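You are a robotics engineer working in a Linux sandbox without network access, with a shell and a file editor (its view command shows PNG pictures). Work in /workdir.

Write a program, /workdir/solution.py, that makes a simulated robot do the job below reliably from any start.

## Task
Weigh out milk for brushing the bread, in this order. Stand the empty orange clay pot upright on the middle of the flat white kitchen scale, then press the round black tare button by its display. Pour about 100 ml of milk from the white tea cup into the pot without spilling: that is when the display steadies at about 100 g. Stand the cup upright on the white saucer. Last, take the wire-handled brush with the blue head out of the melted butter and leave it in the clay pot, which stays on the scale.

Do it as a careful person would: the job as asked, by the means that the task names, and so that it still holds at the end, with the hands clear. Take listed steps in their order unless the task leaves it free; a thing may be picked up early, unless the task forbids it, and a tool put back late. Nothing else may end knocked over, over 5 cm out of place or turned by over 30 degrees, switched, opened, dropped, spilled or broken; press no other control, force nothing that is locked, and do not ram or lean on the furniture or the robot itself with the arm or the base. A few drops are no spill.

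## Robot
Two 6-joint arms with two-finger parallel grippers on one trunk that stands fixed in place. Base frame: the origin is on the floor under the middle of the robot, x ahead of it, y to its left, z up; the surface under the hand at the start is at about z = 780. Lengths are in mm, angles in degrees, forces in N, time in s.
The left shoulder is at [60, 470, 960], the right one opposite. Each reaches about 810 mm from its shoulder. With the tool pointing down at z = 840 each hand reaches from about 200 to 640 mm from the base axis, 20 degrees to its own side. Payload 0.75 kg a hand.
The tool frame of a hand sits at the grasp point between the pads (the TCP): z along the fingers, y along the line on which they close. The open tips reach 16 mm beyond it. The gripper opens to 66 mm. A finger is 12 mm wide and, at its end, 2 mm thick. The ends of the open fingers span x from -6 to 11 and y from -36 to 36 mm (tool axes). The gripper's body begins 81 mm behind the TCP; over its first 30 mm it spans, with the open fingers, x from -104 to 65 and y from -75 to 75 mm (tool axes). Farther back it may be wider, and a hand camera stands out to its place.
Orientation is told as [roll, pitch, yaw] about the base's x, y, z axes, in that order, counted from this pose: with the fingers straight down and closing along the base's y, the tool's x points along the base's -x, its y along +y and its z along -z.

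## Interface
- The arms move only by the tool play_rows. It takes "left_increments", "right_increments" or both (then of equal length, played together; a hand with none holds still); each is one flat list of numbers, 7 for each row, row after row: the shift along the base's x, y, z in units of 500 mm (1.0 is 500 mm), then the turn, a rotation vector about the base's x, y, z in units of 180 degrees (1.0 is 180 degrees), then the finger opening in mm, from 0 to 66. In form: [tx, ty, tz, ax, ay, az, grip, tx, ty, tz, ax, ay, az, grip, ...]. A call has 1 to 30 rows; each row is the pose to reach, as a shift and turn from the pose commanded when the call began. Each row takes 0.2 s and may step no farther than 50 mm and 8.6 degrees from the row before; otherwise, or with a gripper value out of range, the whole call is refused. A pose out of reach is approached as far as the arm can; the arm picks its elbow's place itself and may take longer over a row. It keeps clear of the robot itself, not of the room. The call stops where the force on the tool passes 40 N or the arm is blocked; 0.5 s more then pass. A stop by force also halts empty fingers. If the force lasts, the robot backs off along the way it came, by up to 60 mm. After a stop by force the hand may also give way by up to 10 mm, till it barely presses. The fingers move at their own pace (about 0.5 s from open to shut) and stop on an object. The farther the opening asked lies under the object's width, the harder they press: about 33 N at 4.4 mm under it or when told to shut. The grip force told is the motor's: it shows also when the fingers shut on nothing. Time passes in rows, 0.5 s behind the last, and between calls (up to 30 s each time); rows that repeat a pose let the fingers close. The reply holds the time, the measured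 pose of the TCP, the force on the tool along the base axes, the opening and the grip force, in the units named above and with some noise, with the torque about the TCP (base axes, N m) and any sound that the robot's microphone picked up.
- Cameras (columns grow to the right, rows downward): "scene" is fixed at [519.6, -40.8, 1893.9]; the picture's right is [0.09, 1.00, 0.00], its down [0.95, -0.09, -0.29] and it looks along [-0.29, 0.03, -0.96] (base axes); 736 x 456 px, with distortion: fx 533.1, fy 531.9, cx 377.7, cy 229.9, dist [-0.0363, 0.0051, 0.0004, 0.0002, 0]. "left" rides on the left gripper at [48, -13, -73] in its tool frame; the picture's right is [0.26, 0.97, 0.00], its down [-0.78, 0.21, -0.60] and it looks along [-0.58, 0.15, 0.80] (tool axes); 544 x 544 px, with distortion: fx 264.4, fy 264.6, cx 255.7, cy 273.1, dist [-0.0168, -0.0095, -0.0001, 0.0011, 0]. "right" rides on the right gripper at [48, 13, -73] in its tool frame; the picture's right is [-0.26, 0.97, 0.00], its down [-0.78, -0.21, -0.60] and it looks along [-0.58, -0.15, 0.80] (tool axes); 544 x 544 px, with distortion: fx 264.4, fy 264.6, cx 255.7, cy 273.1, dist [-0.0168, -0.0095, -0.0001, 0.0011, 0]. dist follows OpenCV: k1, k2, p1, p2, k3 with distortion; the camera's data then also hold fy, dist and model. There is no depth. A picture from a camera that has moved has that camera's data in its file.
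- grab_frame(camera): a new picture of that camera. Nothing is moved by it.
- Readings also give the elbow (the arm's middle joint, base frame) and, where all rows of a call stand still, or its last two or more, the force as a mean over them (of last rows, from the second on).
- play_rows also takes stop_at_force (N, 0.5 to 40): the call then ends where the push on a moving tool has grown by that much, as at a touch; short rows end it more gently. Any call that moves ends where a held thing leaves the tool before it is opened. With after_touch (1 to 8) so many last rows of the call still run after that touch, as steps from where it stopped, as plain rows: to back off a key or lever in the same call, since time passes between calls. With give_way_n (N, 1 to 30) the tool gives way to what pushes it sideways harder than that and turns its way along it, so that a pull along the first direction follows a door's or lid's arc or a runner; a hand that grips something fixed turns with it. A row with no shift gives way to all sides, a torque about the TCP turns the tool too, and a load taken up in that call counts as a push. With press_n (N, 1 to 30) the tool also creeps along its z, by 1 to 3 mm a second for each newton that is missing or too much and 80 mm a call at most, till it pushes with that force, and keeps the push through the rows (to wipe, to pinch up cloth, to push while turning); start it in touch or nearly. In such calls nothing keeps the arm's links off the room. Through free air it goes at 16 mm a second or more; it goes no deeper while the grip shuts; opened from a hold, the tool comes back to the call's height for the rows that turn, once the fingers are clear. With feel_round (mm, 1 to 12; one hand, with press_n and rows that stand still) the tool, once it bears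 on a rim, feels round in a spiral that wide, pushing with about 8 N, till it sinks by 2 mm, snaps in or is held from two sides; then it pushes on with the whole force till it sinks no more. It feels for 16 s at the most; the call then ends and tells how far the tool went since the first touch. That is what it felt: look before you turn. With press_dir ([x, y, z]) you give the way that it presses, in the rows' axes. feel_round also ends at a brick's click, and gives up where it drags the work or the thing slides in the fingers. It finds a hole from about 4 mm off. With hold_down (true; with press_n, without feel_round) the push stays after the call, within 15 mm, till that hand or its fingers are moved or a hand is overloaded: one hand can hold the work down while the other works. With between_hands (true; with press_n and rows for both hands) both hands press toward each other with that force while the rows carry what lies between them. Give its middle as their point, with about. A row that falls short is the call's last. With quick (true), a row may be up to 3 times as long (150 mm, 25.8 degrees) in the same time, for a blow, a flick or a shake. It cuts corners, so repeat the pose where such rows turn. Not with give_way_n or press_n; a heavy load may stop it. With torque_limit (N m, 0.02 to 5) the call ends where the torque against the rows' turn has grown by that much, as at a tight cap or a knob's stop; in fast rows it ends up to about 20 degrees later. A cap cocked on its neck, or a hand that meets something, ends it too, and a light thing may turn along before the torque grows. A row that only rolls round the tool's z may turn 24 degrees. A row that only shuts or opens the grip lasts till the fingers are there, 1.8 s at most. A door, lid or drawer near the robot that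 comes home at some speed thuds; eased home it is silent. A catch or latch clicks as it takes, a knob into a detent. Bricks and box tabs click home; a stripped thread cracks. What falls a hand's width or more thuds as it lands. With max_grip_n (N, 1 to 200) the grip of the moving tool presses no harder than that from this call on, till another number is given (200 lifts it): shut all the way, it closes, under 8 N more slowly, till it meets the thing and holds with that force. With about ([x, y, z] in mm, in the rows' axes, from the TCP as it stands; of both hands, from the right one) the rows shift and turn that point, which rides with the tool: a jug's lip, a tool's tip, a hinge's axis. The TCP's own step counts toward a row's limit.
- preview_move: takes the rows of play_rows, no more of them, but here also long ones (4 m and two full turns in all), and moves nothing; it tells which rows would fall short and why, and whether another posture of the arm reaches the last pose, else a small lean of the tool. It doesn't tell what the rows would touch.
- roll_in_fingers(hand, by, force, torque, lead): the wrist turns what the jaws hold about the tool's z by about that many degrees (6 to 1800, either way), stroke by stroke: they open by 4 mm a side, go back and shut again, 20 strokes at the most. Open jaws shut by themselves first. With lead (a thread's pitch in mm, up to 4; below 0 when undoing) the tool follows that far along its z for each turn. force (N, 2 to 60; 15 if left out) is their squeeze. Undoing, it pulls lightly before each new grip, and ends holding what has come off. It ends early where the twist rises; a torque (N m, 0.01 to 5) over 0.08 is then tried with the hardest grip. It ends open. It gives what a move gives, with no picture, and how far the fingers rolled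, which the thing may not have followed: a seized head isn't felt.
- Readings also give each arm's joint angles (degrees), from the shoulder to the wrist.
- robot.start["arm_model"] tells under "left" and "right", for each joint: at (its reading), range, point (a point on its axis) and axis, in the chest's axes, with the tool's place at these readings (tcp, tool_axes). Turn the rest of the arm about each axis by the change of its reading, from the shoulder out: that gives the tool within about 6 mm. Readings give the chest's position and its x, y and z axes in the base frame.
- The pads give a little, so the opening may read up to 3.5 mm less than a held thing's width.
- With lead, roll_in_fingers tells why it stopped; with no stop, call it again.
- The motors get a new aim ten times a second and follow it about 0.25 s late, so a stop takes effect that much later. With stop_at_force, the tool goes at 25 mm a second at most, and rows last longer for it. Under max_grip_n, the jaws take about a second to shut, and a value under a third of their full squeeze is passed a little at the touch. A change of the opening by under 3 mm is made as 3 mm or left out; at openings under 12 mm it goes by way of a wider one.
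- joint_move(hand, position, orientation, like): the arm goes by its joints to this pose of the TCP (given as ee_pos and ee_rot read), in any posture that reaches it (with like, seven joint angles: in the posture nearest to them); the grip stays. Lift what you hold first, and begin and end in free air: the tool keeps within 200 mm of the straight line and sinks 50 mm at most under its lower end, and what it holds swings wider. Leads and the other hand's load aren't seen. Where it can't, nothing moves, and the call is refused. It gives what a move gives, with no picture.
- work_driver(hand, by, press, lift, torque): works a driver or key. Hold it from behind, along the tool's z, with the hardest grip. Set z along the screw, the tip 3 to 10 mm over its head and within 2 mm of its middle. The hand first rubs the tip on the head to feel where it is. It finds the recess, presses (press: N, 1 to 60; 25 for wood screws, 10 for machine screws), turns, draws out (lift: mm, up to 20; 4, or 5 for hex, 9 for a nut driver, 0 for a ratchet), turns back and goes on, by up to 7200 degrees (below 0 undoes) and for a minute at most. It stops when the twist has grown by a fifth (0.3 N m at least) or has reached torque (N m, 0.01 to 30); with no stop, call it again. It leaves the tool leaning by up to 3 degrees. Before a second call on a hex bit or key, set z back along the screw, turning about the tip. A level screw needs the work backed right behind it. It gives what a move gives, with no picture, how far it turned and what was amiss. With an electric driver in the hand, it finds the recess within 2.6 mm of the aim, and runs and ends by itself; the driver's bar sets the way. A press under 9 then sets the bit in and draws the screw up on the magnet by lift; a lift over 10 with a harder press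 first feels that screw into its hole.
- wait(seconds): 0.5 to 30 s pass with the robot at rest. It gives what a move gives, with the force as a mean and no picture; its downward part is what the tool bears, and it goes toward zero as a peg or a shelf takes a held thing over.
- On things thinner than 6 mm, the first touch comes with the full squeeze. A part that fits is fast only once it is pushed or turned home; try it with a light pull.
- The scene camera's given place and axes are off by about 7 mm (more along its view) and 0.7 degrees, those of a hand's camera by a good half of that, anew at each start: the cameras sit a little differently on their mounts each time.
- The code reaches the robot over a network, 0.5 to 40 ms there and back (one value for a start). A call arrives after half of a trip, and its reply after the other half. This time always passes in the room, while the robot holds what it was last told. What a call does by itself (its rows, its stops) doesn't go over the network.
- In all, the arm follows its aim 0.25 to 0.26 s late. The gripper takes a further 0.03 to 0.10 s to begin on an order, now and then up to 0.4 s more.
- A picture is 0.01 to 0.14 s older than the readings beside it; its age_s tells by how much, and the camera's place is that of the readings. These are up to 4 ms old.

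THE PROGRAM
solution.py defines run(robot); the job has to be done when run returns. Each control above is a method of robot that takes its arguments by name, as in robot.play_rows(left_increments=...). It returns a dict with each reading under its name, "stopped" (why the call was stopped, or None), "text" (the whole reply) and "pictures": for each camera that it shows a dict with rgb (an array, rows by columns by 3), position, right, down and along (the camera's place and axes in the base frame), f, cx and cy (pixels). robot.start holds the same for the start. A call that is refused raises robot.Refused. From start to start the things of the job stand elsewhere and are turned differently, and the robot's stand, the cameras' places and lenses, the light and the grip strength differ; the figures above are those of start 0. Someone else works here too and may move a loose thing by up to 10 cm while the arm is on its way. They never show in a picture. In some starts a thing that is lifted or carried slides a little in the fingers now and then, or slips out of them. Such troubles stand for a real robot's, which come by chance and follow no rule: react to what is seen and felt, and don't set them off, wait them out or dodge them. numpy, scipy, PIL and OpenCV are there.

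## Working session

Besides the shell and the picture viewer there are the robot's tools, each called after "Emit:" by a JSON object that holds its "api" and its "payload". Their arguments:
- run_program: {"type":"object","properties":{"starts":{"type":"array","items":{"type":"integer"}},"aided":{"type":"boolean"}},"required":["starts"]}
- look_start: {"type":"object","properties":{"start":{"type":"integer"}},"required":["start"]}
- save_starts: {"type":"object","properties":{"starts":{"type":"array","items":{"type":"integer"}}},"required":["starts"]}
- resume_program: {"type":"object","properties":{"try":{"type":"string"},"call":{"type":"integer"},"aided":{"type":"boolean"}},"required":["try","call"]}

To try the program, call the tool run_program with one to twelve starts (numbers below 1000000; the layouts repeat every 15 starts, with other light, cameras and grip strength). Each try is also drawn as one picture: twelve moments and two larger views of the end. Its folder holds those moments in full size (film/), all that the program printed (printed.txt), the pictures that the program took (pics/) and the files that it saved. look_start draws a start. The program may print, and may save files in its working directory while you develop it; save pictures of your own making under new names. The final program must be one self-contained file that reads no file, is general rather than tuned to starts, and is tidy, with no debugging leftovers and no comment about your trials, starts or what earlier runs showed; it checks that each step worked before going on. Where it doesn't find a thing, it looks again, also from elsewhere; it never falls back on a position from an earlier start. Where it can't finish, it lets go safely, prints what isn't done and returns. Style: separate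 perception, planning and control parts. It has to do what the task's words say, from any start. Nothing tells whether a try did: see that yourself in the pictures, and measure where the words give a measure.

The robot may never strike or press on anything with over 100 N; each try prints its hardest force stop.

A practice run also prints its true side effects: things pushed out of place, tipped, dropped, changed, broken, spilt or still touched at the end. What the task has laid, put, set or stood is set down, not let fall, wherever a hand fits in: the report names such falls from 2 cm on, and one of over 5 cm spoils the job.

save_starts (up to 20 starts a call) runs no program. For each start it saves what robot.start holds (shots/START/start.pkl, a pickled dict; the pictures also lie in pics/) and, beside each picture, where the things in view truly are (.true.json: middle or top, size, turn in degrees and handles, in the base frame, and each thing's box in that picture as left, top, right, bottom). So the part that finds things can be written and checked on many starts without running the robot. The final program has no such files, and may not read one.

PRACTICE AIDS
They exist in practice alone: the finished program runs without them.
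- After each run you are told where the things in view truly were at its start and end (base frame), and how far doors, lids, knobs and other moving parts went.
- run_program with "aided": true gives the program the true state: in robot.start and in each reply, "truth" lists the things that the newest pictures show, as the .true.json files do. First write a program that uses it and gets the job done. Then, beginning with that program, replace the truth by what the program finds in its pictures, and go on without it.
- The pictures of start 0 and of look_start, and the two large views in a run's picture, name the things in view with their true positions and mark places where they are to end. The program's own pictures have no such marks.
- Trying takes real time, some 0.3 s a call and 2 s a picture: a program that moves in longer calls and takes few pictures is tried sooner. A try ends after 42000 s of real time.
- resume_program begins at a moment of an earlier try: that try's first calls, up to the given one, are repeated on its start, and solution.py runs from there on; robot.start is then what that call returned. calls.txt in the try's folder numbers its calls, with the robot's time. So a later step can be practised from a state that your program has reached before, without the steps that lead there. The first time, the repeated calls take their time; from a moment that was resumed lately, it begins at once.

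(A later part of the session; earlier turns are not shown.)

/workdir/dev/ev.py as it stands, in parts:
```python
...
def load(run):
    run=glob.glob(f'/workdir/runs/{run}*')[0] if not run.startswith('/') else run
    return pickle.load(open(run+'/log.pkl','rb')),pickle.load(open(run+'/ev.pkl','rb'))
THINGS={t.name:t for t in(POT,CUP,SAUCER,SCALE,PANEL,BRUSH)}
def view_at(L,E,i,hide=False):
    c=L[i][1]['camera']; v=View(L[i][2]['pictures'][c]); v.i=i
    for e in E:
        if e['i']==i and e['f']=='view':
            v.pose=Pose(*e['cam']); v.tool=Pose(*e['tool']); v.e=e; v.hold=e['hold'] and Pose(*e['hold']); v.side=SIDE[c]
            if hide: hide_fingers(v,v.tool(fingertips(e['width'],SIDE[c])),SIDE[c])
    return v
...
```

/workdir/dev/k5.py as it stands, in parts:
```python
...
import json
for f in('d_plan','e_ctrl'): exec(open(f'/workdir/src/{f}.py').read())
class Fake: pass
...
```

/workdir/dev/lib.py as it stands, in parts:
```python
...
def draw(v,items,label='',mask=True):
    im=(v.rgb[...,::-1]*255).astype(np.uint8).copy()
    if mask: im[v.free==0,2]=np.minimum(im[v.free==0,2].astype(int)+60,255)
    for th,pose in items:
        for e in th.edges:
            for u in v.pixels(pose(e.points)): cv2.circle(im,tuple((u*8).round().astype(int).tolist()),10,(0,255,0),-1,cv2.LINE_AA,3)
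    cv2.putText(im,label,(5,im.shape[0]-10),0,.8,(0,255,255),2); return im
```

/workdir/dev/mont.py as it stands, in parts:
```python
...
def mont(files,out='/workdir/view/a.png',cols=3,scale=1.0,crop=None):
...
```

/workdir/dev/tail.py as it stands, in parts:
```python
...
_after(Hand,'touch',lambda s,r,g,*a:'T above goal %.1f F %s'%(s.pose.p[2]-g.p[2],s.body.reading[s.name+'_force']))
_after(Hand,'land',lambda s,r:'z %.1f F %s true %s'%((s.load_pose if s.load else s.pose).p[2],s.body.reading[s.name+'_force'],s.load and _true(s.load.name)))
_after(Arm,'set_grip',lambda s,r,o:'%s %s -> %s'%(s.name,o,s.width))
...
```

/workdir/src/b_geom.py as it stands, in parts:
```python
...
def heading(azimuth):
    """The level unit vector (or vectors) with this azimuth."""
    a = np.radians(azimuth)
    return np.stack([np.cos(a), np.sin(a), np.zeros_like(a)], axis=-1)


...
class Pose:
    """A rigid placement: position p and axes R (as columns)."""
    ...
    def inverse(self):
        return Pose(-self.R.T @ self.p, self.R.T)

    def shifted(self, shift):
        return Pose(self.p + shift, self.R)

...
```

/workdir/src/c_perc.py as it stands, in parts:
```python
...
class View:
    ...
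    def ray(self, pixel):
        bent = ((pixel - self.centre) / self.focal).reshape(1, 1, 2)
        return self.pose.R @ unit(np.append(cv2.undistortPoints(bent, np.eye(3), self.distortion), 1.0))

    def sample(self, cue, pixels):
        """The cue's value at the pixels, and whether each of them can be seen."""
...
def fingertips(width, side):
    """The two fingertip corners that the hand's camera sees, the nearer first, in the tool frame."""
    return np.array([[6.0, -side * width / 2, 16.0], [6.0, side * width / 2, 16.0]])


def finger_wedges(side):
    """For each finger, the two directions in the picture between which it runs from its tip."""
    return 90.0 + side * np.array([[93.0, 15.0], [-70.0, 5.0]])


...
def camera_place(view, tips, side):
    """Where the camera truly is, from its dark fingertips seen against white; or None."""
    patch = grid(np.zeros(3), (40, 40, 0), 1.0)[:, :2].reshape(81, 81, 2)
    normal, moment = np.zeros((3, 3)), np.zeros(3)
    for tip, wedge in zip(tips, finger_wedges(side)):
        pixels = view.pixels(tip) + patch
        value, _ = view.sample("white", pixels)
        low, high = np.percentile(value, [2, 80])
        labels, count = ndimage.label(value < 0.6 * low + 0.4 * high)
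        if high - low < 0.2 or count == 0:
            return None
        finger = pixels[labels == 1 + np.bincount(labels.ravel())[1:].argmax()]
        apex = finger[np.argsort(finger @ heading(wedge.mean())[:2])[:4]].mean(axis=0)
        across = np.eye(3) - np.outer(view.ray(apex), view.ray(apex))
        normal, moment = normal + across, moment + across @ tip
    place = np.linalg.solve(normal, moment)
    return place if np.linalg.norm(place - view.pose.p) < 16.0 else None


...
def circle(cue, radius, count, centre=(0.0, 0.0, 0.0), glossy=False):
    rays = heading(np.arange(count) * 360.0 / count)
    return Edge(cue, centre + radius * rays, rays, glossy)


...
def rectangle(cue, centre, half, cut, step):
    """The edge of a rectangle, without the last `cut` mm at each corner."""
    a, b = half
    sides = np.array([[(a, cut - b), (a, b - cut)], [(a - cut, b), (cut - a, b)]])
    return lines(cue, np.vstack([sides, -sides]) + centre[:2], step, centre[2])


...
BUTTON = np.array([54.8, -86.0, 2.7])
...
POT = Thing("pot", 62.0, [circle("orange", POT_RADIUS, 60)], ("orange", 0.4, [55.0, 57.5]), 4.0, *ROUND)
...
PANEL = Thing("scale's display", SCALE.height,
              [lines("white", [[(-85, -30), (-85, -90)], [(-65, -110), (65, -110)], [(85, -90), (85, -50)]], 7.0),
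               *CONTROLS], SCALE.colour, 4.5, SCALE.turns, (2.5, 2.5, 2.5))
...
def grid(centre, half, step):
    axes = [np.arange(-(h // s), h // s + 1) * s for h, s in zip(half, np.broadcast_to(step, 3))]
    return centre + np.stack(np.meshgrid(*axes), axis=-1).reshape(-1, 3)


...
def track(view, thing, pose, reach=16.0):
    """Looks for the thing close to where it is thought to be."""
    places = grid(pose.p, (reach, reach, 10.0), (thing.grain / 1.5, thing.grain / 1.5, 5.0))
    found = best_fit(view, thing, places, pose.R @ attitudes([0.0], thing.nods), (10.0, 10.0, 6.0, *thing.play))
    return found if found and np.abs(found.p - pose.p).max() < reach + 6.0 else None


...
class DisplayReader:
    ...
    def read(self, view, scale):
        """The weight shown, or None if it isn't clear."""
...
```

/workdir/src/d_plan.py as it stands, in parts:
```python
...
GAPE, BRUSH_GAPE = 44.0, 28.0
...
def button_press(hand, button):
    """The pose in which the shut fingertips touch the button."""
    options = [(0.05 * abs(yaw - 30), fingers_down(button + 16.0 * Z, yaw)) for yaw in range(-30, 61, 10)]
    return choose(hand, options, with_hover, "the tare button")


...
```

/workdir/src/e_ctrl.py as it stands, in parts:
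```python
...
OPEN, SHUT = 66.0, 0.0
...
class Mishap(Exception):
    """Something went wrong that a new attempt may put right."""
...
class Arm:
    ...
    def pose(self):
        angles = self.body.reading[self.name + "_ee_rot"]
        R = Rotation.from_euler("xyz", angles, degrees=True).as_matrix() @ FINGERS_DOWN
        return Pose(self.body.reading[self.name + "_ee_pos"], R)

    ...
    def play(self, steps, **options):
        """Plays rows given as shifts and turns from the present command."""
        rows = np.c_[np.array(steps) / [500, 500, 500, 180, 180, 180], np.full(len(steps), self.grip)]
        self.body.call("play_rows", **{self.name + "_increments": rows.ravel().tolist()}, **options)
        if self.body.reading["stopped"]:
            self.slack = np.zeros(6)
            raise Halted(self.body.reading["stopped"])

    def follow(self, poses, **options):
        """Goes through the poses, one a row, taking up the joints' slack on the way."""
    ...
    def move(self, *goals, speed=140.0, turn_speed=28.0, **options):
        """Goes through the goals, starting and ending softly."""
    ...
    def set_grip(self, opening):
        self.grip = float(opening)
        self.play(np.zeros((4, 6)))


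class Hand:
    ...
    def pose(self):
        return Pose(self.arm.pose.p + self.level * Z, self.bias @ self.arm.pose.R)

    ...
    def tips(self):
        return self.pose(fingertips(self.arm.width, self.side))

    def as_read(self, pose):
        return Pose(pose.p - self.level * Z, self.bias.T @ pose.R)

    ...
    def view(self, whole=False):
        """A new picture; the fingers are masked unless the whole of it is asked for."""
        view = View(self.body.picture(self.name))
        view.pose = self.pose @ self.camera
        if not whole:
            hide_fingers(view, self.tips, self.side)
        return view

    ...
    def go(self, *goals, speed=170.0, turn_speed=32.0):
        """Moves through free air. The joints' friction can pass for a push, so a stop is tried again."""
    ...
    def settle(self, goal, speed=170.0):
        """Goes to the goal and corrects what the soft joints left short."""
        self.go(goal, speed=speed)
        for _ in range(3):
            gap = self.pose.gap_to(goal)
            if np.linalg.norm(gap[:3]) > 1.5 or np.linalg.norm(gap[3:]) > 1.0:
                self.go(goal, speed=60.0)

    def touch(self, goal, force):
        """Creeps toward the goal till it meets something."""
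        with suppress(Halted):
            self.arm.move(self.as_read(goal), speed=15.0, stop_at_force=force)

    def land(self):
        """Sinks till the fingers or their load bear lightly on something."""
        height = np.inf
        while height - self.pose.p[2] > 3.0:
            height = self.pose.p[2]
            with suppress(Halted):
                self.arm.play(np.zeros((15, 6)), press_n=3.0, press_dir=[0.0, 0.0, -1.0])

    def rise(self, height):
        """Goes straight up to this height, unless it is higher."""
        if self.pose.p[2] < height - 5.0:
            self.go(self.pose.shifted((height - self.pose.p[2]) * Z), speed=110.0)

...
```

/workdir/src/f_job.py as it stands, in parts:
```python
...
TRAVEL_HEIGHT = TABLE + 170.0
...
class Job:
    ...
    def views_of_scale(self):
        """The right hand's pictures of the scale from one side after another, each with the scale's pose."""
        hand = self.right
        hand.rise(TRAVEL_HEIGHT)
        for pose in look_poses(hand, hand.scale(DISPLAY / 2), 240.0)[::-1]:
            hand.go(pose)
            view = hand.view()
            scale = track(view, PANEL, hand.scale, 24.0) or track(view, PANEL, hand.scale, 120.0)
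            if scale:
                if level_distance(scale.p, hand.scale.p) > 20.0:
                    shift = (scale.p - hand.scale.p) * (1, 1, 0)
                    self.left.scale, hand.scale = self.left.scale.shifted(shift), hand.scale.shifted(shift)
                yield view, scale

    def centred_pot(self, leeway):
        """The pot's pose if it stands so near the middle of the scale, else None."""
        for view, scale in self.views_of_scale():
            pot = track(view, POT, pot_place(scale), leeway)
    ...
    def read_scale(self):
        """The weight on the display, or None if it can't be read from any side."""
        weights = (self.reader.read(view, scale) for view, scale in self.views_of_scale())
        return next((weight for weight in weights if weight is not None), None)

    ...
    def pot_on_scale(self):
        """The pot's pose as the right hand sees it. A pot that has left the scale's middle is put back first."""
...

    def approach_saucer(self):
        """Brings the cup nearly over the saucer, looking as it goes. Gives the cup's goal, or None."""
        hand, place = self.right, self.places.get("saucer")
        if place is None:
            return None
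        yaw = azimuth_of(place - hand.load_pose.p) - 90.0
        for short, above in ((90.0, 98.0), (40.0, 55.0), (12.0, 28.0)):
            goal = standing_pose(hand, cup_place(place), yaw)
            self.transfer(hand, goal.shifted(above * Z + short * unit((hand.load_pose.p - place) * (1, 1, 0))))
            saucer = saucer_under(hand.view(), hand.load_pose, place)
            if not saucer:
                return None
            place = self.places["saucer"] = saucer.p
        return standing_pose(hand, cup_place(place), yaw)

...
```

```bash
cd /workdir && grep -h "calibrate right" runs/04[13]_*/dev.txt | cut -c1-150; cd dev; python - <<'E'
from ev import *
for run in sorted(glob.glob('/workdir/runs/04[13]_*')):
    L,E=load(run); j=[i for i,(n,k,d) in enumerate(L) if 'stop_at_force' in k]
    b=[t for t in L[0][2]['truth'] if 'button' in t['name']][0]['centre']
    print(run[14:],[ (np.array(L[i][2]['right_ee_pos'])-b).round(1).tolist() for i in j[:2]], L[j[0]][2]['right_ee_rot'], L[j[0]][2]['right_joint angles'])
E
python ev.py 043_start133 7,9,55,64 4 0.9
```

```text
#8 t21 calibrate right bias [0.9 0.0 2.2] level 3.0 cam [44.1 16.1 -69.8] scale err [3.0 -1.6 0.0]
#8 t21 calibrate right bias [0.3 3.4 -1.6] level 1.7 cam [50.5 9.5 -68.6] scale err [0.6 6.0 0.0]
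#8 t21 calibrate right bias [1.1 1.9 2.4] level 4.7 cam [42.1 12.1 -64.3] scale err [1.9 2.9 0.0]
#8 t23 calibrate right bias [2.8 3.0 -1.3] level 6.6 cam [43.0 14.5 -65.8] scale err [4.9 1.5 0.0]
#8 t22 calibrate right bias [-1.9 -0.6 1.0] level 5.0 cam [40.8 15.0 -65.5] scale err [-3.7 4.3 0.0]
#8 t21 calibrate right bias [0.6 0.8 -7.0] level 3.4 cam [42.1 12.8 -67.3] scale err [2.6 -1.4 0.0]
#8 t22 calibrate right bias [-0.0 -3.2 2.2] level 1.6 cam [43.3 11.9 -72.0] scale err [5.3 -5.2 0.0]
#8 t22 calibrate right bias [0.4 2.9 -0.7] level 4.8 cam [42.4 10.1 -68.4] scale err [0.4 4.3 0.0]
#8 t23 calibrate right bias [1.0 2.4 0.3] level 4.4 cam [45.2 15.6 -68.7] scale err [2.5 4.0 0.0]
#8 t21 calibrate right bias [0.4 1.0 -1.3] level 4.6 cam [41.2 15.4 -68.6] scale err [2.3 -0.7 0.0]
#8 t21 calibrate right bias [3.3 -1.5 -3.9] level 3.7 cam [46.6 11.1 -67.3] scale err [7.2 -9.0 0.0]
#8 t20 calibrate right bias [2.2 2.8 6.1] level 6.6 cam [42.8 15.8 -69.2] scale err [5.4 1.1 0.0]
#8 t22 calibrate right bias [1.1 1.8 2.3] level 4.5 cam [42.1 12.1 -64.3] scale err [2.1 3.0 0.0]
#8 t23 calibrate right bias [-1.9 -0.7 1.0] level 5.0 cam [40.6 14.9 -65.2] scale err [-3.0 4.4 0.0]
#8 t21 calibrate right bias [-2.6 0.0 -2.4] level 1.5 cam [41.8 15.5 -67.6] scale err [-1.9 3.1 0.0]
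#8 t24 calibrate right bias [-0.8 -1.4 3.1] level 4.1 cam [41.3 13.5 -72.4] scale err [0.7 1.3 0.0]
#8 t22 calibrate right bias [-0.5 1.4 -2.7] level 2.7 cam [46.8 9.9 -71.8] scale err [-0.3 5.2 0.0]
#8 t21 calibrate right bias [0.6 -0.0 2.3] level 2.8 cam [47.3 12.3 -66.9] scale err [3.1 -1.4 0.0]
#8 t21 calibrate right bias [0.6 3.2 -1.8] level 2.0 cam [51.2 16.5 -71.0] scale err [1.6 6.8 0.0]
#8 t21 calibrate right bias [0.4 1.8 2.1] level 4.1 cam [43.1 11.0 -65.1] scale err [1.9 2.3 0.0]
#8 t22 calibrate right bias [2.7 3.0 -0.8] level 6.8 cam [48.7 11.6 -70.6] scale err [3.8 1.7 0.0]
#8 t22 calibrate right bias [-1.9 -0.5 1.3] level 3.9 cam [43.3 13.1 -70.4] scale err [-1.7 4.7 0.0]
#8 t21 calibrate right bias [0.9 1.0 -6.4] level 4.5 cam [46.9 17.7 -74.1] scale err [3.0 -1.7 0.0]
#12 t28 calibrate right bias [-0.6 -3.5 1.5] level -10.9 cam [48.5 13.5 -72.4] scale err [-2.0 -12.8 0.0]
041_start112 [[4.3, -0.5, 16.1]] [-0.7, -0.5, 27.7] [43.2, 37.1, 0.0, 82.5, -0.9, 60.1, 15.9]
041_start113 [[2.1, 4.1, 19.6], [1.7, 5.6, 15.8]] [-1.9, -2.7, 31.5] [44.5, 50.1, 0.0, 57.0, -2.6, 70.7, 13.8]
041_start114 [[4.7, 1.5, 14.6]] [-1.6, -1.6, 27.6] [40.0, 43.9, 0.0, 70.0, -2.1, 64.9, 13.2]
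041_start115 [[3.6, 0.1, 14.5]] [-3.9, -1.4, 30.9] [48.5, 43.9, 0.0, 70.1, -4.5, 66.0, 19.4]
041_start116 [[0.6, 4.1, 16.3]] [2.2, -0.6, 29.0] [42.8, 36.7, 0.0, 83.4, 2.3, 58.9, 12.5]
041_start117 [[2.4, 0.0, 15.3]] [-0.9, -0.5, 36.8] [43.4, 37.0, 0.0, 83.0, -1.1, 59.7, 7.1]
041_start118 [[3.2, -4.3, 22.3], [6.1, -4.0, 18.2]] [1.3, 2.9, 28.1] [49.4, 53.2, 0.0, 50.6, 2.3, 78.5, 20.8]
041_start119 [[2.7, 3.0, 13.9]] [-1.9, -2.6, 30.7] [51.6, 51.5, 0.0, 55.6, -2.8, 71.3, 21.8]
041_start120 [[3.7, 2.8, 14.5]] [-2.1, -1.9, 29.8] [48.1, 43.6, 0.0, 70.6, -2.8, 64.7, 19.5]
041_start121 [[2.3, -2.6, 16.9]] [-1.3, -0.3, 31.1] [47.4, 43.2, 0.0, 70.9, -1.4, 66.0, 16.8]
041_start122 [[3.9, -5.4, 18.3]] [-2.0, 2.9, 33.7] [47.0, 45.2, 0.0, 66.8, -1.3, 71.3, 13.7]
041_start123 [[6.7, -1.2, 13.9]] [-3.1, -1.4, 23.7] [44.0, 37.6, 0.0, 82.2, -4.0, 60.0, 22.2]
043_start114 [[4.3, 1.3, 14.5]] [-1.6, -1.5, 27.3] [40.1, 44.0, 0.0, 69.9, -2.1, 65.0, 13.6]
043_start116 [[0.9, 3.4, 15.7]] [2.2, -0.6, 29.0] [42.7, 36.7, 0.0, 83.3, 2.4, 58.9, 12.4]
043_start124 [[-0.4, 2.3, 18.1]] [2.2, -1.3, 32.3] [46.8, 42.2, 0.0, 72.5, 2.0, 63.5, 13.5]
043_start125 [[3.5, 1.2, 15.8]] [1.7, 0.3, 26.7] [46.4, 43.8, 0.0, 69.9, 1.8, 66.1, 18.9]
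043_start126 [[1.5, 4.2, 16.2]] [-0.2, -1.8, 32.5] [43.7, 36.5, 0.0, 83.7, -0.6, 58.1, 11.5]
043_start127 [[3.1, -1.3, 16.4]] [-0.6, 0.1, 27.9] [43.1, 37.2, 0.0, 82.4, -0.6, 60.7, 15.4]
043_start128 [[1.2, 5.6, 17.1]] [-2.3, -2.8, 32.0] [44.8, 50.4, 0.0, 57.0, -3.0, 70.5, 13.8]
043_start129 [[2.7, 2.3, 15.6]] [-1.2, -1.7, 28.0] [40.1, 43.5, 0.0, 70.5, -1.7, 64.6, 12.8]
043_start130 [[4.7, 1.2, 13.7]] [-3.5, -1.8, 30.8] [48.4, 44.0, 0.0, 70.2, -4.3, 65.3, 19.4]
043_start131 [[2.8, 4.2, 15.4]] [2.2, -1.0, 28.6] [42.6, 36.9, 0.0, 83.2, 2.3, 58.5, 12.8]
043_start132 [[1.8, -0.1, 15.5]] [-1.2, -0.6, 36.3] [43.6, 36.8, 0.0, 83.2, -1.5, 59.6, 8.0]
043_start133 [[-0.9, -7.8, 20.6], [-1.1, -7.5, 44.7]] [2.3, 2.5, 28.5] [49.2, 51.2, 0.0, 54.8, 3.1, 75.6, 19.9]Traceback (most recent call last):
  File "/workdir/dev/ev.py", line 26, in <module>
    show(sys.argv[1],[int(x) for x in sys.argv[2].split(',')],cols=int(sys.argv[3]) if len(sys.argv)>3 else 4,scale=float(sys.argv[4]) if len(sys.argv)>4 else .7)
    ~~~~^^^^^^^^^^^^^^^^^^^^^^^^^^^^^^^^^^^^^^^^^^^^^^^^^^^^^^^^^^^^^^^^^^^^^^^^^^^^^^^^^^^^^^^^^^^^^^^^^^^^^^^^^^^^^^^^^^^^^^^^^^^^^^^^^^^^^^^^^^^^^^^^^^^^^^^^^^
  File "/workdir/dev/ev.py", line 22, in show
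    v=view_at(L,E,i); it=[((CLOSE_UPS if e['f']=='track_held' else THINGS)[e['thing']],Pose(*e['res'])) for e in E if e['i']==i and e.get('res')]
  File "/workdir/dev/ev.py", line 7, in view_at
    c=L[i][1]['camera']; v=View(L[i][2]['pictures'][c]); v.i=i
      ~~~~~~~^^^^^^^^^^
KeyError: 'camera'
```

View /workdir/view/a.png

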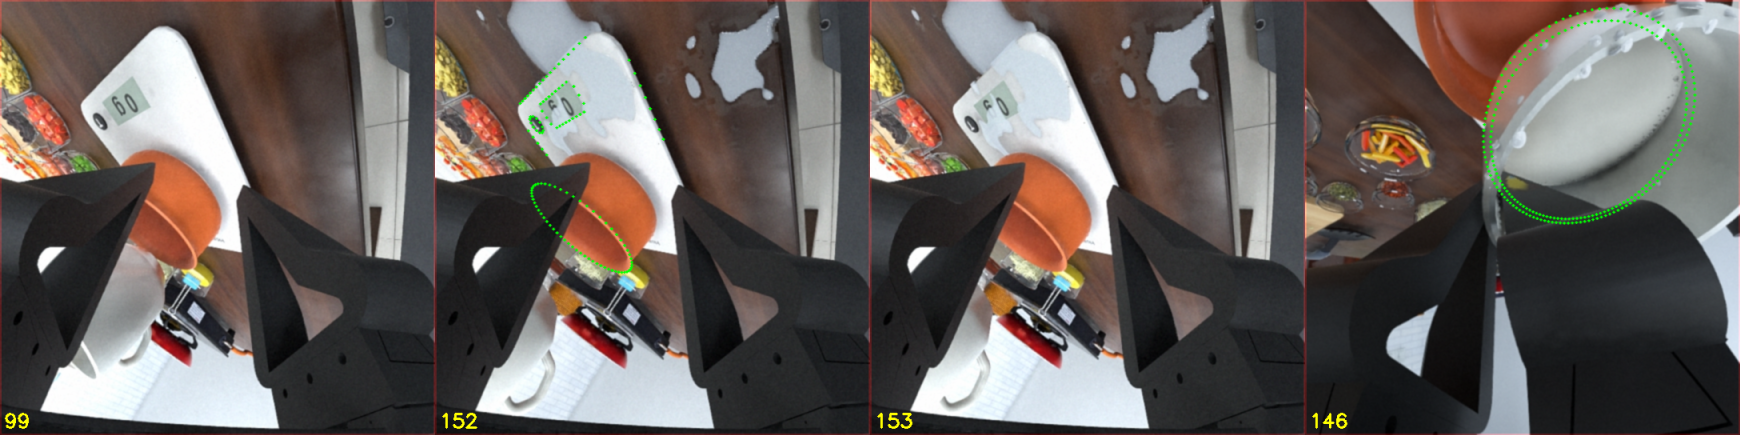

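```bash
cd /workdir/dev && head -12 ../runs/043_start133/dev.txt | cut -c1-150; python - <<'E'
from ev import *
L,E=load('043_start133')
print([(i,L[i][1]['camera']) for i in range(20) if L[i][0]=='grab_frame'])
ims=[]
for i in [i for i in range(4,13) if L[i][0]=='grab_frame']:
    v=view_at(L,E,i); tips=v.tool(fingertips(v.e['width'],-1))
    it=[(THINGS[e['thing']],Pose(*e['res'])) for e in E if e['i']==i and e.get('res')]
    im=draw(v,it,str(i))
    for u in v.pixels(tips): cv2.rectangle(im,tuple((u-40).astype(int).tolist()),tuple((u+40).astype(int).tolist()),(0,0,255),1); cv2.circle(im,tuple(u.astype(int).tolist()),2,(0,0,255),-1)
    ims.append(im)
    # diagnostics
    patch = grid(np.zeros(3), (40, 40, 0), 1.0)[:, :2].reshape(81, 81, 2)
    normal, moment = np.zeros((3, 3)), np.zeros(3); o=[]
    for tip, wedge in zip(tips, finger_wedges(-1)):
        pixels = v.pixels(tip) + patch
        value, _ = v.sample("white", pixels)
        low, high = np.percentile(value, [2, 80])
        labels, count = ndimage.label(value < 0.6 * low + 0.4 * high)
        finger = pixels[labels == 1 + np.bincount(labels.ravel())[1:].argmax()]
        apex = finger[np.argsort(finger @ heading(wedge.mean())[:2])[:4]].mean(axis=0)
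        across = np.eye(3) - np.outer(v.ray(apex), v.ray(apex))
        normal, moment = normal + across, moment + across @ tip
        o.append((round(float(high-low),2),apex-v.pixels(tip))); cv2.circle(im,tuple(apex.astype(int).tolist()),2,(0,255,255),-1)
    place=np.linalg.solve(normal,moment); print(i,o,v.tool.inverse()(place),v.tool.inverse()(v.pose.p),np.linalg.norm(place-v.pose.p))
mont(ims,cols=4,scale=.85)
E
```

```text
#3 t8 search scale err [2.1 9.2 3.9] lean 0.2/0  3.9s
#3 t8 search pot err [6.9 5.2 10.6] lean 0.6/0  0.1s
#3 t8 search brush err [6.5 9.2 1.6] lean 37.6/36  1.1s
#3 t8 search cup err [0.0 8.7 7.3] lean 0.1/0  0.3s
#3 t8 search saucer err [-4.1 10.3 -0.4] lean 0.2/0  0.2s
#5 t18 search scale err [-13.2 -11.1 9.8] lean 3.5/0  0.3s
#6 t20 set_grip right 44.0 -> 44.0
#12 t28 calibrate right bias [-0.6 -3.5 1.5] level -10.9 cam [48.5 13.5 -72.4] scale err [-2.0 -12.8 0.0]
#16 t40 search scale err [-14.3 -4.2 4.2] lean 3.8/0  0.3s
#17 t41 set_grip left 44.0 -> 44.0
#19 t44 calibrate left bias [2.6 -2.8 -0.6] level 1.4 cam [42.1 -12.6 -66.9] scale err [1.6 2.2 0.0]
#22 t49 search pot err [5.5 -3.8 -1.1] lean 0.5/0  0.1s
[(3, 'scene'), (5, 'right'), (8, 'right'), (10, 'right'), (12, 'right'), (16, 'left'), (19, 'left')]
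5 [(0.17, array([-39.8,  21.0])), (0.17, array([-10.5, -10.2]))] [ 56.1  26.7 -89.1] [ 48.5  13.5 -72.4] 22.626089234617517
8 [(0.72, array([ 10.8,   1.0])), (0.74, array([-11.0,   6.5]))] [ 42.6  11.9 -57.5] [ 48.5  13.5 -72.4] 16.10790828243822
10 [(0.75, array([ 11.5,   1.0])), (0.82, array([-11.0,   6.5]))] [ 42.4  11.7 -57.1] [ 48.5  13.5 -72.4] 16.517876209415856
12 [(0.71, array([ 10.8,   1.0])), (0.72, array([-11.0,   6.5]))] [ 42.6  11.9 -57.5] [ 48.5  13.5 -72.4] 16.107908282440267
```

View /workdir/view/a.png

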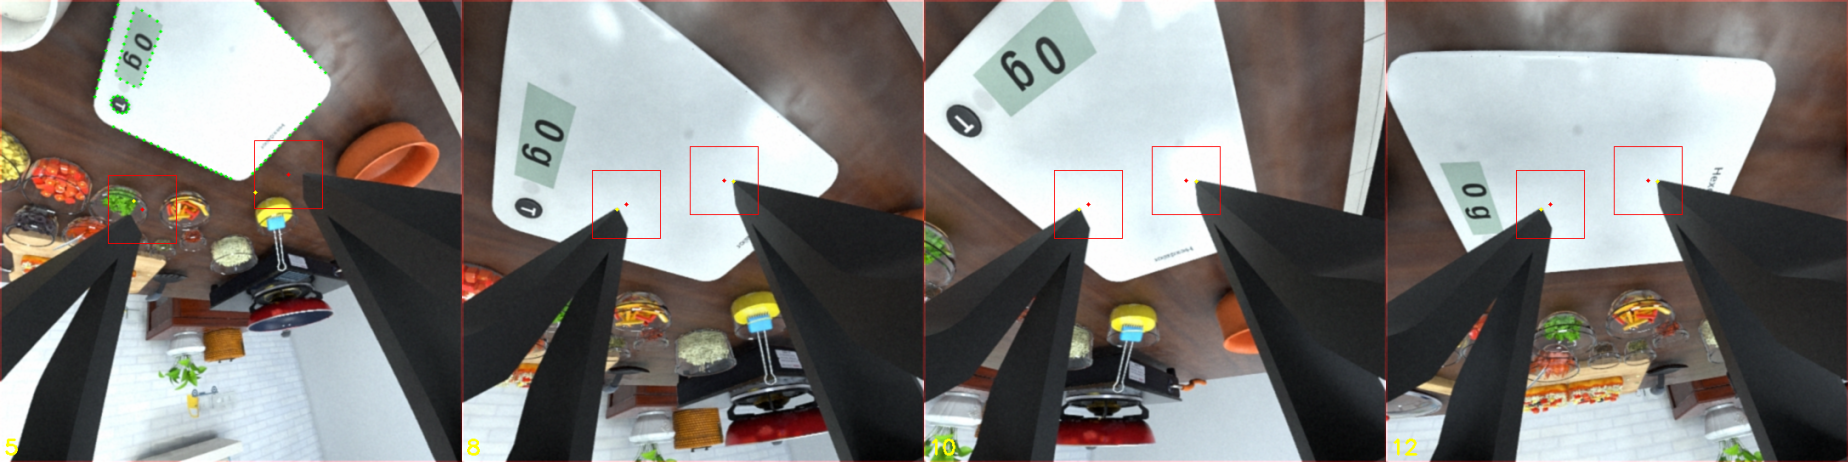

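```bash
cd /workdir/dev && python - <<'E'
from ev import *
R=[]
for run in sorted(glob.glob('/workdir/runs/01[6-9]*')+glob.glob('/workdir/runs/02[01]*')+glob.glob('/workdir/runs/04[13]*')):
    L,E=load(run)
    for e in E:
        if e['f']=='view' and e['i']<24 and abs(e['width']-44)<2 and not any(x['i']==e['i'] and x['f']!='view' for x in E):
            v=view_at(L,E,e['i']); tips=v.tool(fingertips(e['width'],v.side))
            patch = grid(np.zeros(3), (40, 40, 0), 1.0)[:, :2].reshape(81, 81, 2)
            normal, moment = np.zeros((3, 3)), np.zeros(3); c=[]; A=[]
            for tip, wedge in zip(tips, finger_wedges(v.side)):
                pixels = v.pixels(tip) + patch
                value, _ = v.sample("white", pixels)
                low, high = np.percentile(value, [2, 80]); c.append(high-low)
                labels, count = ndimage.label(value < 0.6 * low + 0.4 * high)
                finger = pixels[labels == 1 + np.bincount(labels.ravel())[1:].argmax()]
                apex = finger[np.argsort(finger @ heading(wedge.mean())[:2])[:4]].mean(axis=0)
                across = np.eye(3) - np.outer(v.ray(apex), v.ray(apex)); A.append(across)
                normal, moment = normal + across, moment + across @ tip
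            place=np.linalg.solve(normal,moment)
            R.append((min(c),np.linalg.norm(place-v.pose.p),np.linalg.norm(A[0]@(place-tips[0]))))
R=np.array(R); np.set_printoptions(formatter={'float':lambda v:'%5.2f'%v})
print(len(R)); print(np.percentile(R,[0,5,25,50,75,95,100],axis=0).T)
E
cat > /workdir/solution.py <<'E'
def run(robot):
    z=robot.start['right_ee_pos'][2]
    for f in (3,3,3,5,5,8,8,12):
        r=robot.play_rows(right_increments=[0.0]*105,press_n=f,press_dir=[0,0,-1])
        c=[t for t in robot.grab_frame(camera='right').get('truth',[]) if 'button' in t['name']]
        print(f,round(z-r['right_ee_pos'][2],1),r['right_ee_pos'],r['right_force'],c and c[0]['now'],[l for l in r['text'].split('\n') if 'heard' in l]); z=r['right_ee_pos'][2]
    robot.play_rows(right_increments=[v for k in range(1,8) for v in (0,0,k*0.03,0,0,0,0)])
    robot.grab_frame(camera='right')
E
python - <<'E'
import pickle
for s in (128,124):
    L=pickle.load(open(f'/workdir/runs/043_start{s}/log.pkl','rb')); print(s,[i for i,(n,k,d) in enumerate(L) if 'stop_at_force' in k])
E
```

```text
110
[[ 0.52  0.54  0.58  0.62  0.68  0.73  0.84]
 [ 1.25  2.11  4.46  5.67  8.14 10.74 16.52]
 [ 0.00  0.03  0.08  0.13  0.19  0.33  0.37]]
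128 [59]
124 [83]
```

Emit:
{"api": "resume_program", "payload": {"try": "043_start128", "call": 58, "aided": true}}

```text
start 128: the program ran to its end; ended at 136 s after 18 calls; force stops 0; side effects: none; picture: runs/044_start128/film.png
truly, at the start (base frame, mm): clay pot middle [346.0, 249.0, 812.0], turned -59.0 degrees; kitchen scale pan top [410.0, 18.0, 798.0], turned 0.0 degrees; kitchen scale tare button middle [465.0, -86.0, 799.0], slid to -0.0 (shut 0.0, open 2.0); tea cup middle [384.0, -179.0, 823.0], turned 170.0 degrees; saucer top [408.0, -448.0, 784.0], turned -58.0 degrees; basting brush middle [559.0, 250.0, 831.0], turned 44.0 degrees; kitchen scale middle [410.0, 0.0, 789.0], turned 0.0 degrees; parsley sprig middle [605.0, -57.0, 796.0], turned -53.0 degrees; bell pepper strip middle [597.0, 30.0, 802.0], turned 28.0 degrees; melted butter bowl middle [530.0, 220.0, 802.0], turned -90.0 degrees; bell pepper bowl middle [585.0, 54.0, 799.0], turned -90.0 degrees; parsley sprig middle [617.0, -49.0, 802.0], turned -27.0 degrees; parsley sprig middle [616.0, -24.0, 797.0], turned -170.0 degrees; parsley bowl middle [621.0, -43.0, 799.0], turned -90.0 degrees; parsley sprig middle [627.0, -65.0, 798.0], turned 14.0 degrees; parsley sprig middle [628.0, -38.0, 800.0], turned 133.0 degrees
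truly, at the end (base frame, mm): clay pot middle [412.0, 14.0, 830.0], turned -59.0 degrees; kitchen scale pan top [410.0, 18.0, 798.0], turned 0.0 degrees; kitchen scale tare button middle [465.0, -86.0, 799.0], slid to -0.0 (shut 0.0, open 2.0); tea cup middle [384.0, -179.0, 823.0], turned 170.0 degrees; saucer top [408.0, -448.0, 784.0], turned -58.0 degrees; basting brush middle [559.0, 250.0, 831.0], turned 44.0 degrees; kitchen scale middle [410.0, 0.0, 789.0], turned 0.0 degrees; parsley bowl middle [621.0, -43.0, 799.0], turned -90.0 degrees; parsley sprig middle [627.0, -65.0, 798.0], turned 14.0 degrees; diced tomato bowl middle [621.0, -128.0, 799.0], turned -90.0 degrees; bell pepper strip middle [554.0, 58.0, 811.0], turned 83.0 degrees; parsley sprig middle [628.0, -38.0, 800.0], turned 133.0 degrees; bell pepper strip middle [597.0, 30.0, 802.0], turned 28.0 degrees; parsley sprig middle [642.0, -50.0, 796.0], turned 67.0 degrees; parsley sprig middle [638.0, -28.0, 799.0], turned 144.0 degrees; bell pepper strip middle [562.0, 75.0, 808.0], turned 56.0 degrees
truly, parts that move: kitchen scale tare button slides from 0 (shut) to 2 (open) mm: -0 at the start, -0 to 2 on the way, -0 at the end
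3 6.5 [466.2, -79.8, 814.6] [3.1, 3.9, 8.2] 2.0 ['heard: click']
3 0.0 [466.2, -79.8, 814.6] [4.3, 3.8, 9.1] 2.0 []
3 0.0 [466.2, -79.8, 814.6] [2.2, 3.5, 8.9] 2.0 []
5 0.1 [466.3, -79.7, 814.5] [2.0, 3.6, 10.8] 2.0 []
5 -0.1 [466.3, -79.7, 814.6] [0.4, 1.9, 10.0] 2.0 []
8 0.1 [466.3, -79.7, 814.5] [1.1, 1.4, 12.5] 2.0 []
8 0.0 [466.3, -79.7, 814.5] [0.7, 1.9, 13.5] 2.0 []
12 0.0 [466.4, -79.6, 814.5] [-1.2, 1.5, 16.3] 2.0 []
```

Emit:
{"api": "resume_program", "payload": {"try": "043_start133", "call": 59, "aided": true}}

```text
start 133: the program ran to its end; ended at 137 s after 18 calls; force stops 0; side effects: none; picture: runs/045_start133/film.png
truly, at the start (base frame, mm): clay pot middle [302.0, 316.0, 812.0], turned -29.0 degrees; kitchen scale pan top [360.0, 68.0, 798.0], turned 0.0 degrees; kitchen scale tare button middle [415.0, -36.0, 799.0], slid to -0.0 (shut 0.0, open 2.0); tea cup middle [338.0, -147.0, 823.0], turned -89.0 degrees; saucer top [294.0, -381.0, 784.0], turned 44.0 degrees; basting brush middle [510.0, 300.0, 831.0], turned 44.0 degrees; kitchen scale middle [360.0, 50.0, 789.0], turned 0.0 degrees; bell pepper strip middle [504.0, 108.0, 811.0], turned 83.0 degrees; bell pepper strip middle [513.0, 86.0, 805.0], turned -47.0 degrees; bell pepper strip middle [518.0, 107.0, 805.0], turned 66.0 degrees; bell pepper strip middle [521.0, 96.0, 800.0], turned 109.0 degrees; bell pepper strip middle [512.0, 125.0, 808.0], turned 56.0 degrees; parsley sprig middle [555.0, -7.0, 796.0], turned -53.0 degrees; bell pepper strip middle [532.0, 112.0, 809.0], turned -106.0 degrees; bell pepper strip middle [536.0, 92.0, 801.0], turned 20.0 degrees; bell pepper strip middle [537.0, 101.0, 804.0], turned -173.0 degrees
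truly, at the end (base frame, mm): clay pot middle [361.0, 65.0, 830.0], turned -27.0 degrees; kitchen scale pan top [360.0, 68.0, 798.0], turned 0.0 degrees; kitchen scale tare button middle [415.0, -36.0, 799.0], slid to -0.0 (shut 0.0, open 2.0); tea cup middle [338.0, -147.0, 823.0], turned -89.0 degrees; saucer top [294.0, -381.0, 784.0], turned 44.0 degrees; basting brush middle [510.0, 300.0, 831.0], turned 44.0 degrees; kitchen scale middle [360.0, 50.0, 789.0], turned 0.0 degrees; parsley sprig middle [555.0, -7.0, 796.0], turned -53.0 degrees; bell pepper strip middle [513.0, 86.0, 805.0], turned -47.0 degrees; parsley bowl middle [571.0, 7.0, 799.0], turned -90.0 degrees; diced tomato bowl middle [571.0, -78.0, 799.0], turned -90.0 degrees; parsley sprig middle [577.0, -15.0, 798.0], turned 14.0 degrees; bell pepper strip middle [504.0, 108.0, 811.0], turned 83.0 degrees; parsley sprig middle [578.0, 12.0, 800.0], turned 133.0 degrees; bell pepper strip middle [518.0, 107.0, 805.0], turned 66.0 degrees; bell pepper strip middle [547.0, 80.0, 802.0], turned 28.0 degrees
truly, parts that move: kitchen scale tare button slides from 0 (shut) to 2 (open) mm: -0 at the start, -0 to 2 on the way, -0 at the end
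3 24.0 [415.3, -42.0, 816.9] [-2.0, -1.0, 9.6] 2.0 ['heard: click']
3 0.0 [415.3, -41.9, 816.9] [-3.3, -3.5, 6.9] 2.0 []
3 0.0 [415.3, -41.9, 816.9] [-3.7, -3.3, 7.7] 2.0 []
5 0.0 [415.4, -41.9, 816.9] [-1.3, -1.9, 10.5] 2.0 []
5 0.0 [415.4, -41.9, 816.9] [-1.3, -2.1, 10.4] 2.0 []
8 0.1 [415.4, -41.9, 816.8] [7.7, 8.3, 11.9] 2.0 []
8 0.0 [415.4, -41.9, 816.8] [6.5, 7.1, 13.0] 2.0 []
12 0.0 [415.5, -41.8, 816.8] [5.0, 4.7, 16.3] 2.0 []
```

```bash
cd /workdir && python - <<'E'
import cv2,glob,numpy as np
ims=[cv2.imread(sorted(glob.glob(f'/workdir/runs/{r}/pics/*right.png'))[-1]) for r in('044_start128','045_start133')]
cv2.imwrite('/workdir/view/a.png',np.hstack(ims))
E
```

```text
(no output)
```

View /workdir/view/a.png

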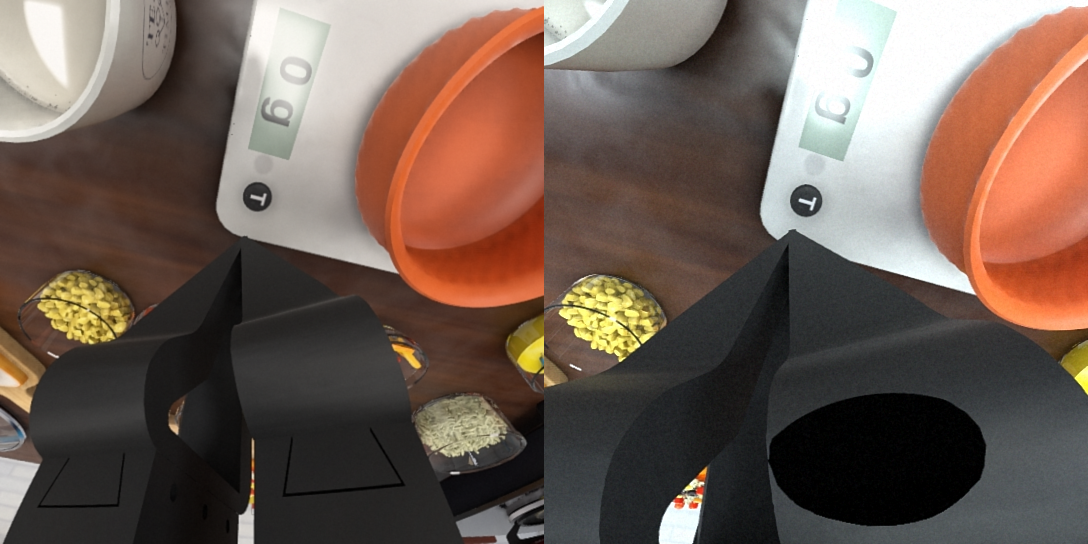

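```bash
cd /workdir && cp -r src old/src043 && python - <<'E'
def sub(f,a,b):
    p='/workdir/src/'+f; s=open(p).read(); assert s.count(a)==1,(f,a,s.count(a)); open(p,'w').write(s.replace(a,b))
sub('c_perc.py','''    return place if np.linalg.norm(place - view.pose.p) < 16.0 else None
''','''    rays_meet = np.linalg.norm(across @ (place - tips[-1])) < 1.0
    return place if rays_meet and np.linalg.norm(place - view.pose.p) < 30.0 else None
''')
sub('e_ctrl.py','''    def touch(self, goal, force):
        """Creeps toward the goal till it meets something."""
        with suppress(Halted):
            self.arm.move(self.as_read(goal), speed=15.0, stop_at_force=force)

    def land(self):
        """Sinks till the fingers or their load bear lightly on something."""
''','''    def land(self, force=3.0):
        """Sinks till the fingers or their load bear on something with this force."""
''')
sub('e_ctrl.py','press_n=3.0,','press_n=force,')
sub('f_job.py','''        hand = self.right
        self.pot_on_scale()
        hand.go(button_press(hand, hand.scale(BUTTON)).shifted([-25.0, 0.0, 100.0]))
        scale = track(hand.view(), PANEL, hand.scale, 24.0)
        if not scale:
            return False
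        press = button_press(hand, scale(BUTTON))
        hand.arm.set_grip(SHUT)
        hand.settle(press.shifted(18.0 * Z), speed=80.0)
        hand.go(press.shifted(8.0 * Z), speed=30.0)
        hand.touch(press.shifted(-12.0 * Z), 10.0)
        hand.rise(TRAVEL_HEIGHT)
        hand.arm.set_grip(GAPE)
        return self.read_scale() in (-1, 0, 1)
''','''        for force in (5.0, 14.0, 25.0):
            self.pot_on_scale()
            self.press_button(force)
            if self.read_scale() in (-1, 0, 1):
                return True
        return False
''')
sub('f_job.py','''    def approach_saucer(self):''','''    def press_button(self, force):
        hand = self.right
        hand.go(button_press(hand, hand.scale(BUTTON)).shifted([-25.0, 0.0, 100.0]))
        scale = track(hand.view(), PANEL, hand.scale, 24.0)
        if not scale:
            raise Mishap("the tare button isn't seen")
        press = button_press(hand, scale(BUTTON))
        hand.arm.set_grip(SHUT)
        hand.settle(press.shifted(18.0 * Z), speed=80.0)
        hand.go(press.shifted(8.0 * Z), speed=30.0)
        hand.land(force)
        hand.rise(TRAVEL_HEIGHT)
        hand.arm.set_grip(GAPE)

    def approach_saucer(self):''')
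E
grep -n "options" src/e_ctrl.py; sed -i "/^_after(Hand,'touch'/d; s/_after(Hand,'land',lambda s,r:/_after(Hand,'land',lambda s,r,*a:/" dev/tail.py; cd dev; python sm.py '043*' | cut -c1-400 | sed 's/ F \[[^]]*\]//g; s/true (//g'
```

```text
53:    def play(self, steps, **options):
56:        self.body.call("play_rows", **{self.name + "_increments": rows.ravel().tolist()}, **options)
61:    def follow(self, poses, **options):
75:        self.play(steps, **options)
85:    def move(self, *goals, speed=140.0, turn_speed=28.0, **options):
102:            self.follow([at((leg + s) / legs * times[-1]) for s in shares], **options)
043_start114 reads 0 0@23 0@23 60@60 81@64 99@22 99@22 | None ['#21t:pot', '#140s:brush'] | slide {'pot': 5, 'cup': 4, 'brush': 2} | touch z 859.5 ([405.0, -37.0, 862.0]), 3) z 876.5 ([348.0, -453.9, 869.5]), 3)
043_start116 reads 0 0@23 0@23 62@60 79@63 97@23 97@23 | None ['#138s:brush'] | slide {'pot': 2, 'cup': 8, 'brush': 2} | touch z 859.8 ([358.0, -37.0, 862.0]), 3) z 874.7 ([365.8, -490.2, 868.5]), 1)
043_start124 reads 0 0@23 0@23 55@61 82@65 99@22 99@22 | None ['#162s:brush'] | slide {'pot': 22, 'cup': 14, 'brush': 3} | touch z 840.4 ([342.0, 230.0, 842.0]), 1) z 858.9 ([361.0, 14.0, 863.0]), 5) z 871.4 ([268.8, -474.0, 868.5]), 2)
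043_start125 reads 0 0@23 0@23 48@60 84@67 103@24 103@24 | None ['#132s:brush'] | slide {'pot': 2, 'cup': 5, 'brush': 2} | touch z 860.3 ([359.0, 14.0, 861.0]), 1) z 872.2 ([265.4, -373.5, 868.5]), 2)
043_start126 reads 0 0@23 0@23 44@60 75@67 101@23 101@23 | None ['#134s:brush'] | slide {'pot': 2, 'cup': 9, 'brush': 8} | touch z 860.2 ([363.0, -39.0, 862.0]), 4) z 870.7 ([407.7, -382.9, 869.5]), 2)
043_start127 reads 0 0@24 0@24 26@60 67@70 98@23 98@23 | None ['#132s:brush'] | slide {'pot': 1, 'cup': 4, 'brush': 4} | touch z 859.3 ([361.0, -40.0, 861.0]), 2) z 871.1 ([381.7, -443.9, 868.5]), 0)
043_start128 reads 0 0@24 0@24 52@58 85@66 107@25 107@25 | None ['#140s:brush', '#168t:pot', '#171t:pot'] | slide {'pot': 2, 'cup': 6, 'brush': 4} | touch z 862.8 ([412.0, 14.0, 860.0]), 1) z 869.9 ([409.1, -451.8, 870.5]), 3) #174 t278 TEXT left hand out of reach, approached as far as the arm can: row 9 (row 9: the
043_start129 reads 0 0@23 0@24 51@60 76@66 99@23 99@23 | None ['#143s:brush'] | slide {'pot': 3, 'cup': 12, 'brush': 2} | touch z 855.4 ([401.0, -38.0, 860.0]), 1) z 871.7 ([351.2, -452.5, 869.5]), 2)
043_start130 reads 0 0@23 0@23 25@60 70@70 94@23 94@23 | None ['#137s:brush'] | slide {'pot': 1, 'cup': 6, 'brush': 1} | touch z 858.7 ([363.0, 13.0, 861.0]), 2) z 876.0 ([306.6, -396.1, 869.5]), 2)
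043_start131 reads 0 0@23 0@24 20@60 76@70 97@23 97@23 | None ['#3s:brush', '#143s:brush'] | slide {'pot': 7, 'cup': 9, 'brush': 3} | touch z 860.0 ([362.0, -37.0, 863.0]), 4) z 871.5 ([365.1, -489.8, 868.5]), 2)
043_start132 reads 0 0@24 0@24 26@60 67@70 96@23 96@23 | None ['#143s:brush'] | slide {'pot': 1, 'cup': 4, 'brush': 6} | touch z 856.5 ([361.0, -41.0, 864.0]), 6) z 873.2 ([353.7, -519.7, 869.5]), 2)
043_start133 reads 330 330 330 330 330 330 | None [] | slide {'pot': 2} | touch z 861.5 ([361.0, 65.0, 862.0]), 3)
```

```bash
cd /workdir && python - <<'E'
def sub(f,a,b):
    p='/workdir/src/'+f; s=open(p).read(); assert s.count(a)==1,(f,a,s.count(a)); open(p,'w').write(s.replace(a,b))
sub('e_ctrl.py','def follow(self, poses, **options):','def follow(self, poses):')
sub('e_ctrl.py','self.play(steps, **options)','self.play(steps)')
sub('e_ctrl.py','turn_speed=28.0, **options):','turn_speed=28.0):')
sub('e_ctrl.py','for s in shares], **options)','for s in shares])')
E
sed -n '/^#139/,$p' runs/043_start128/dev.txt | cut -c1-165 | tail -28; cd dev; python - <<'E'
from ev import *
L,E=load('043_start128')
idx=[e for e in E if e['f']=='track' and e['thing']=='pot' and e['i']>150]
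mont([draw(view_at(L,E,e['i'],True),[(POT,Pose(*(e['res'] or e['args'][0])))],str(e['i'])) for e in idx],cols=4,scale=.85)
E
```

```text
#146 t239 track brush err [3.0 9.7 -5.5] lean 37.7/36  0.3s
#148 t241 track brush err [2.5 10.8 -2.0] lean 34.6/36  0.3s
#149 t243 set_grip left 28.0 -> 28.0
#154 t251 set_grip left 0.0 -> 6.7
#155 t251 slide brush true [0.0 0.0 0.0] seen [1.0 -0.5 -1.3 -0.2 0.4 -0.9] w 6.7 err [2.1 11.2 -2.0] lean 34.6/36 z 807
#157 t253 slide brush true [-0.5 0.2 -0.0] seen [1.0 -0.5 -1.3 -0.2 0.4 -0.9] w 6.7 err [1.0 9.5 -1.4] lean 34.2/36 z 817
#157 t253 choose the pot margin 17 cost 8.1
#159 t257 slide brush true [-0.0 1.5 0.1] seen [1.0 -0.5 -1.3 -0.2 0.4 -0.9] w 6.7 err [1.9 9.3 -1.2] lean 34.2/36 z 908
#161 t259 slide brush true [-0.6 1.4 -0.2] seen [1.0 -0.5 -1.3 -0.2 0.4 -0.9] w 6.7 err [1.2 8.8 -1.1] lean 34.2/37 z 921
#163 t262 slide brush true [-1.7 -1.5 -1.3] seen [1.0 -0.5 -1.3 -0.2 0.4 -0.9] w 6.7 err [2.6 10.9 -2.4] lean 40.6/42 z 925
#165 t266 slide brush true [-2.0 -5.2 -1.6] seen [1.0 -0.5 -1.3 -0.2 0.4 -0.9] w 6.6 err [4.4 13.8 -1.4] lean 46.8/49 z 921
#167 t268 slide brush true [-2.7 -7.3 -2.3] seen [1.0 -0.5 -1.3 -0.2 0.4 -0.9] w 6.6 err [7.2 14.8 -1.5] lean 52.4/55 z 927
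#168 t268 track pot None  0.0s
#168 t268 choose the pot margin 17 cost 8.1
#170 t272 slide brush true [-4.0 -9.2 -0.9] seen [1.0 -0.5 -1.3 -0.2 0.4 -0.9] w 6.6 err [5.4 16.3 -1.4] lean 51.8/54 z 919
#171 t272 track pot None  0.0s
#171 t272 choose the pot margin 17 cost 8.3
#173 t276 slide brush true [-3.2 -7.2 -2.8] seen [1.0 -0.5 -1.3 -0.2 0.4 -0.9] w 6.6 err [7.7 14.6 -2.5] lean 52.1/54 z 921
#174 t278 TEXT left hand out of reach, approached as far as the arm can: row 9 (row 9: the arm is stretched; short by 4.0 mm and 0.0 degrees)
#175 t278 slide brush true [0.0 -0.2 -3.5] seen [1.0 -0.5 -1.3 -0.2 0.4 -0.9] w 6.6 err [10.1 9.3 -0.6] lean 52.3/55 z 913
#176 t278 track pot err [7.9 15.5 0.6] lean 4.2/0  0.0s
#176 t278 choose the pot margin 22 cost 8.2
#178 t282 slide brush true [-2.4 -8.3 0.6] seen [1.0 -0.5 -1.3 -0.2 0.4 -0.9] w 6.6 err [9.9 12.9 0.4] lean 50.5/52 z 904
#180 t284 slide brush true [-3.6 -8.4 1.6] seen [1.0 -0.5 -1.3 -0.2 0.4 -0.9] w 6.6 err [9.5 12.6 0.1] lean 51.8/53 z 909
#185 t292 slide brush true [-2.9 -10.2 1.4] seen [1.0 -0.5 -1.3 -0.2 0.4 -0.9] w 6.6 err [10.1 14.2 0.9] lean 52.1/54 z 856
#187 t296 set_grip left 28.0 -> 27.5
#190 t300 search pot err [6.1 2.8 1.6] lean 0.9/0  0.1s
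#191 t300 search brush err [8.4 1.1 -5.2] lean 31.9/36  0.1s
```

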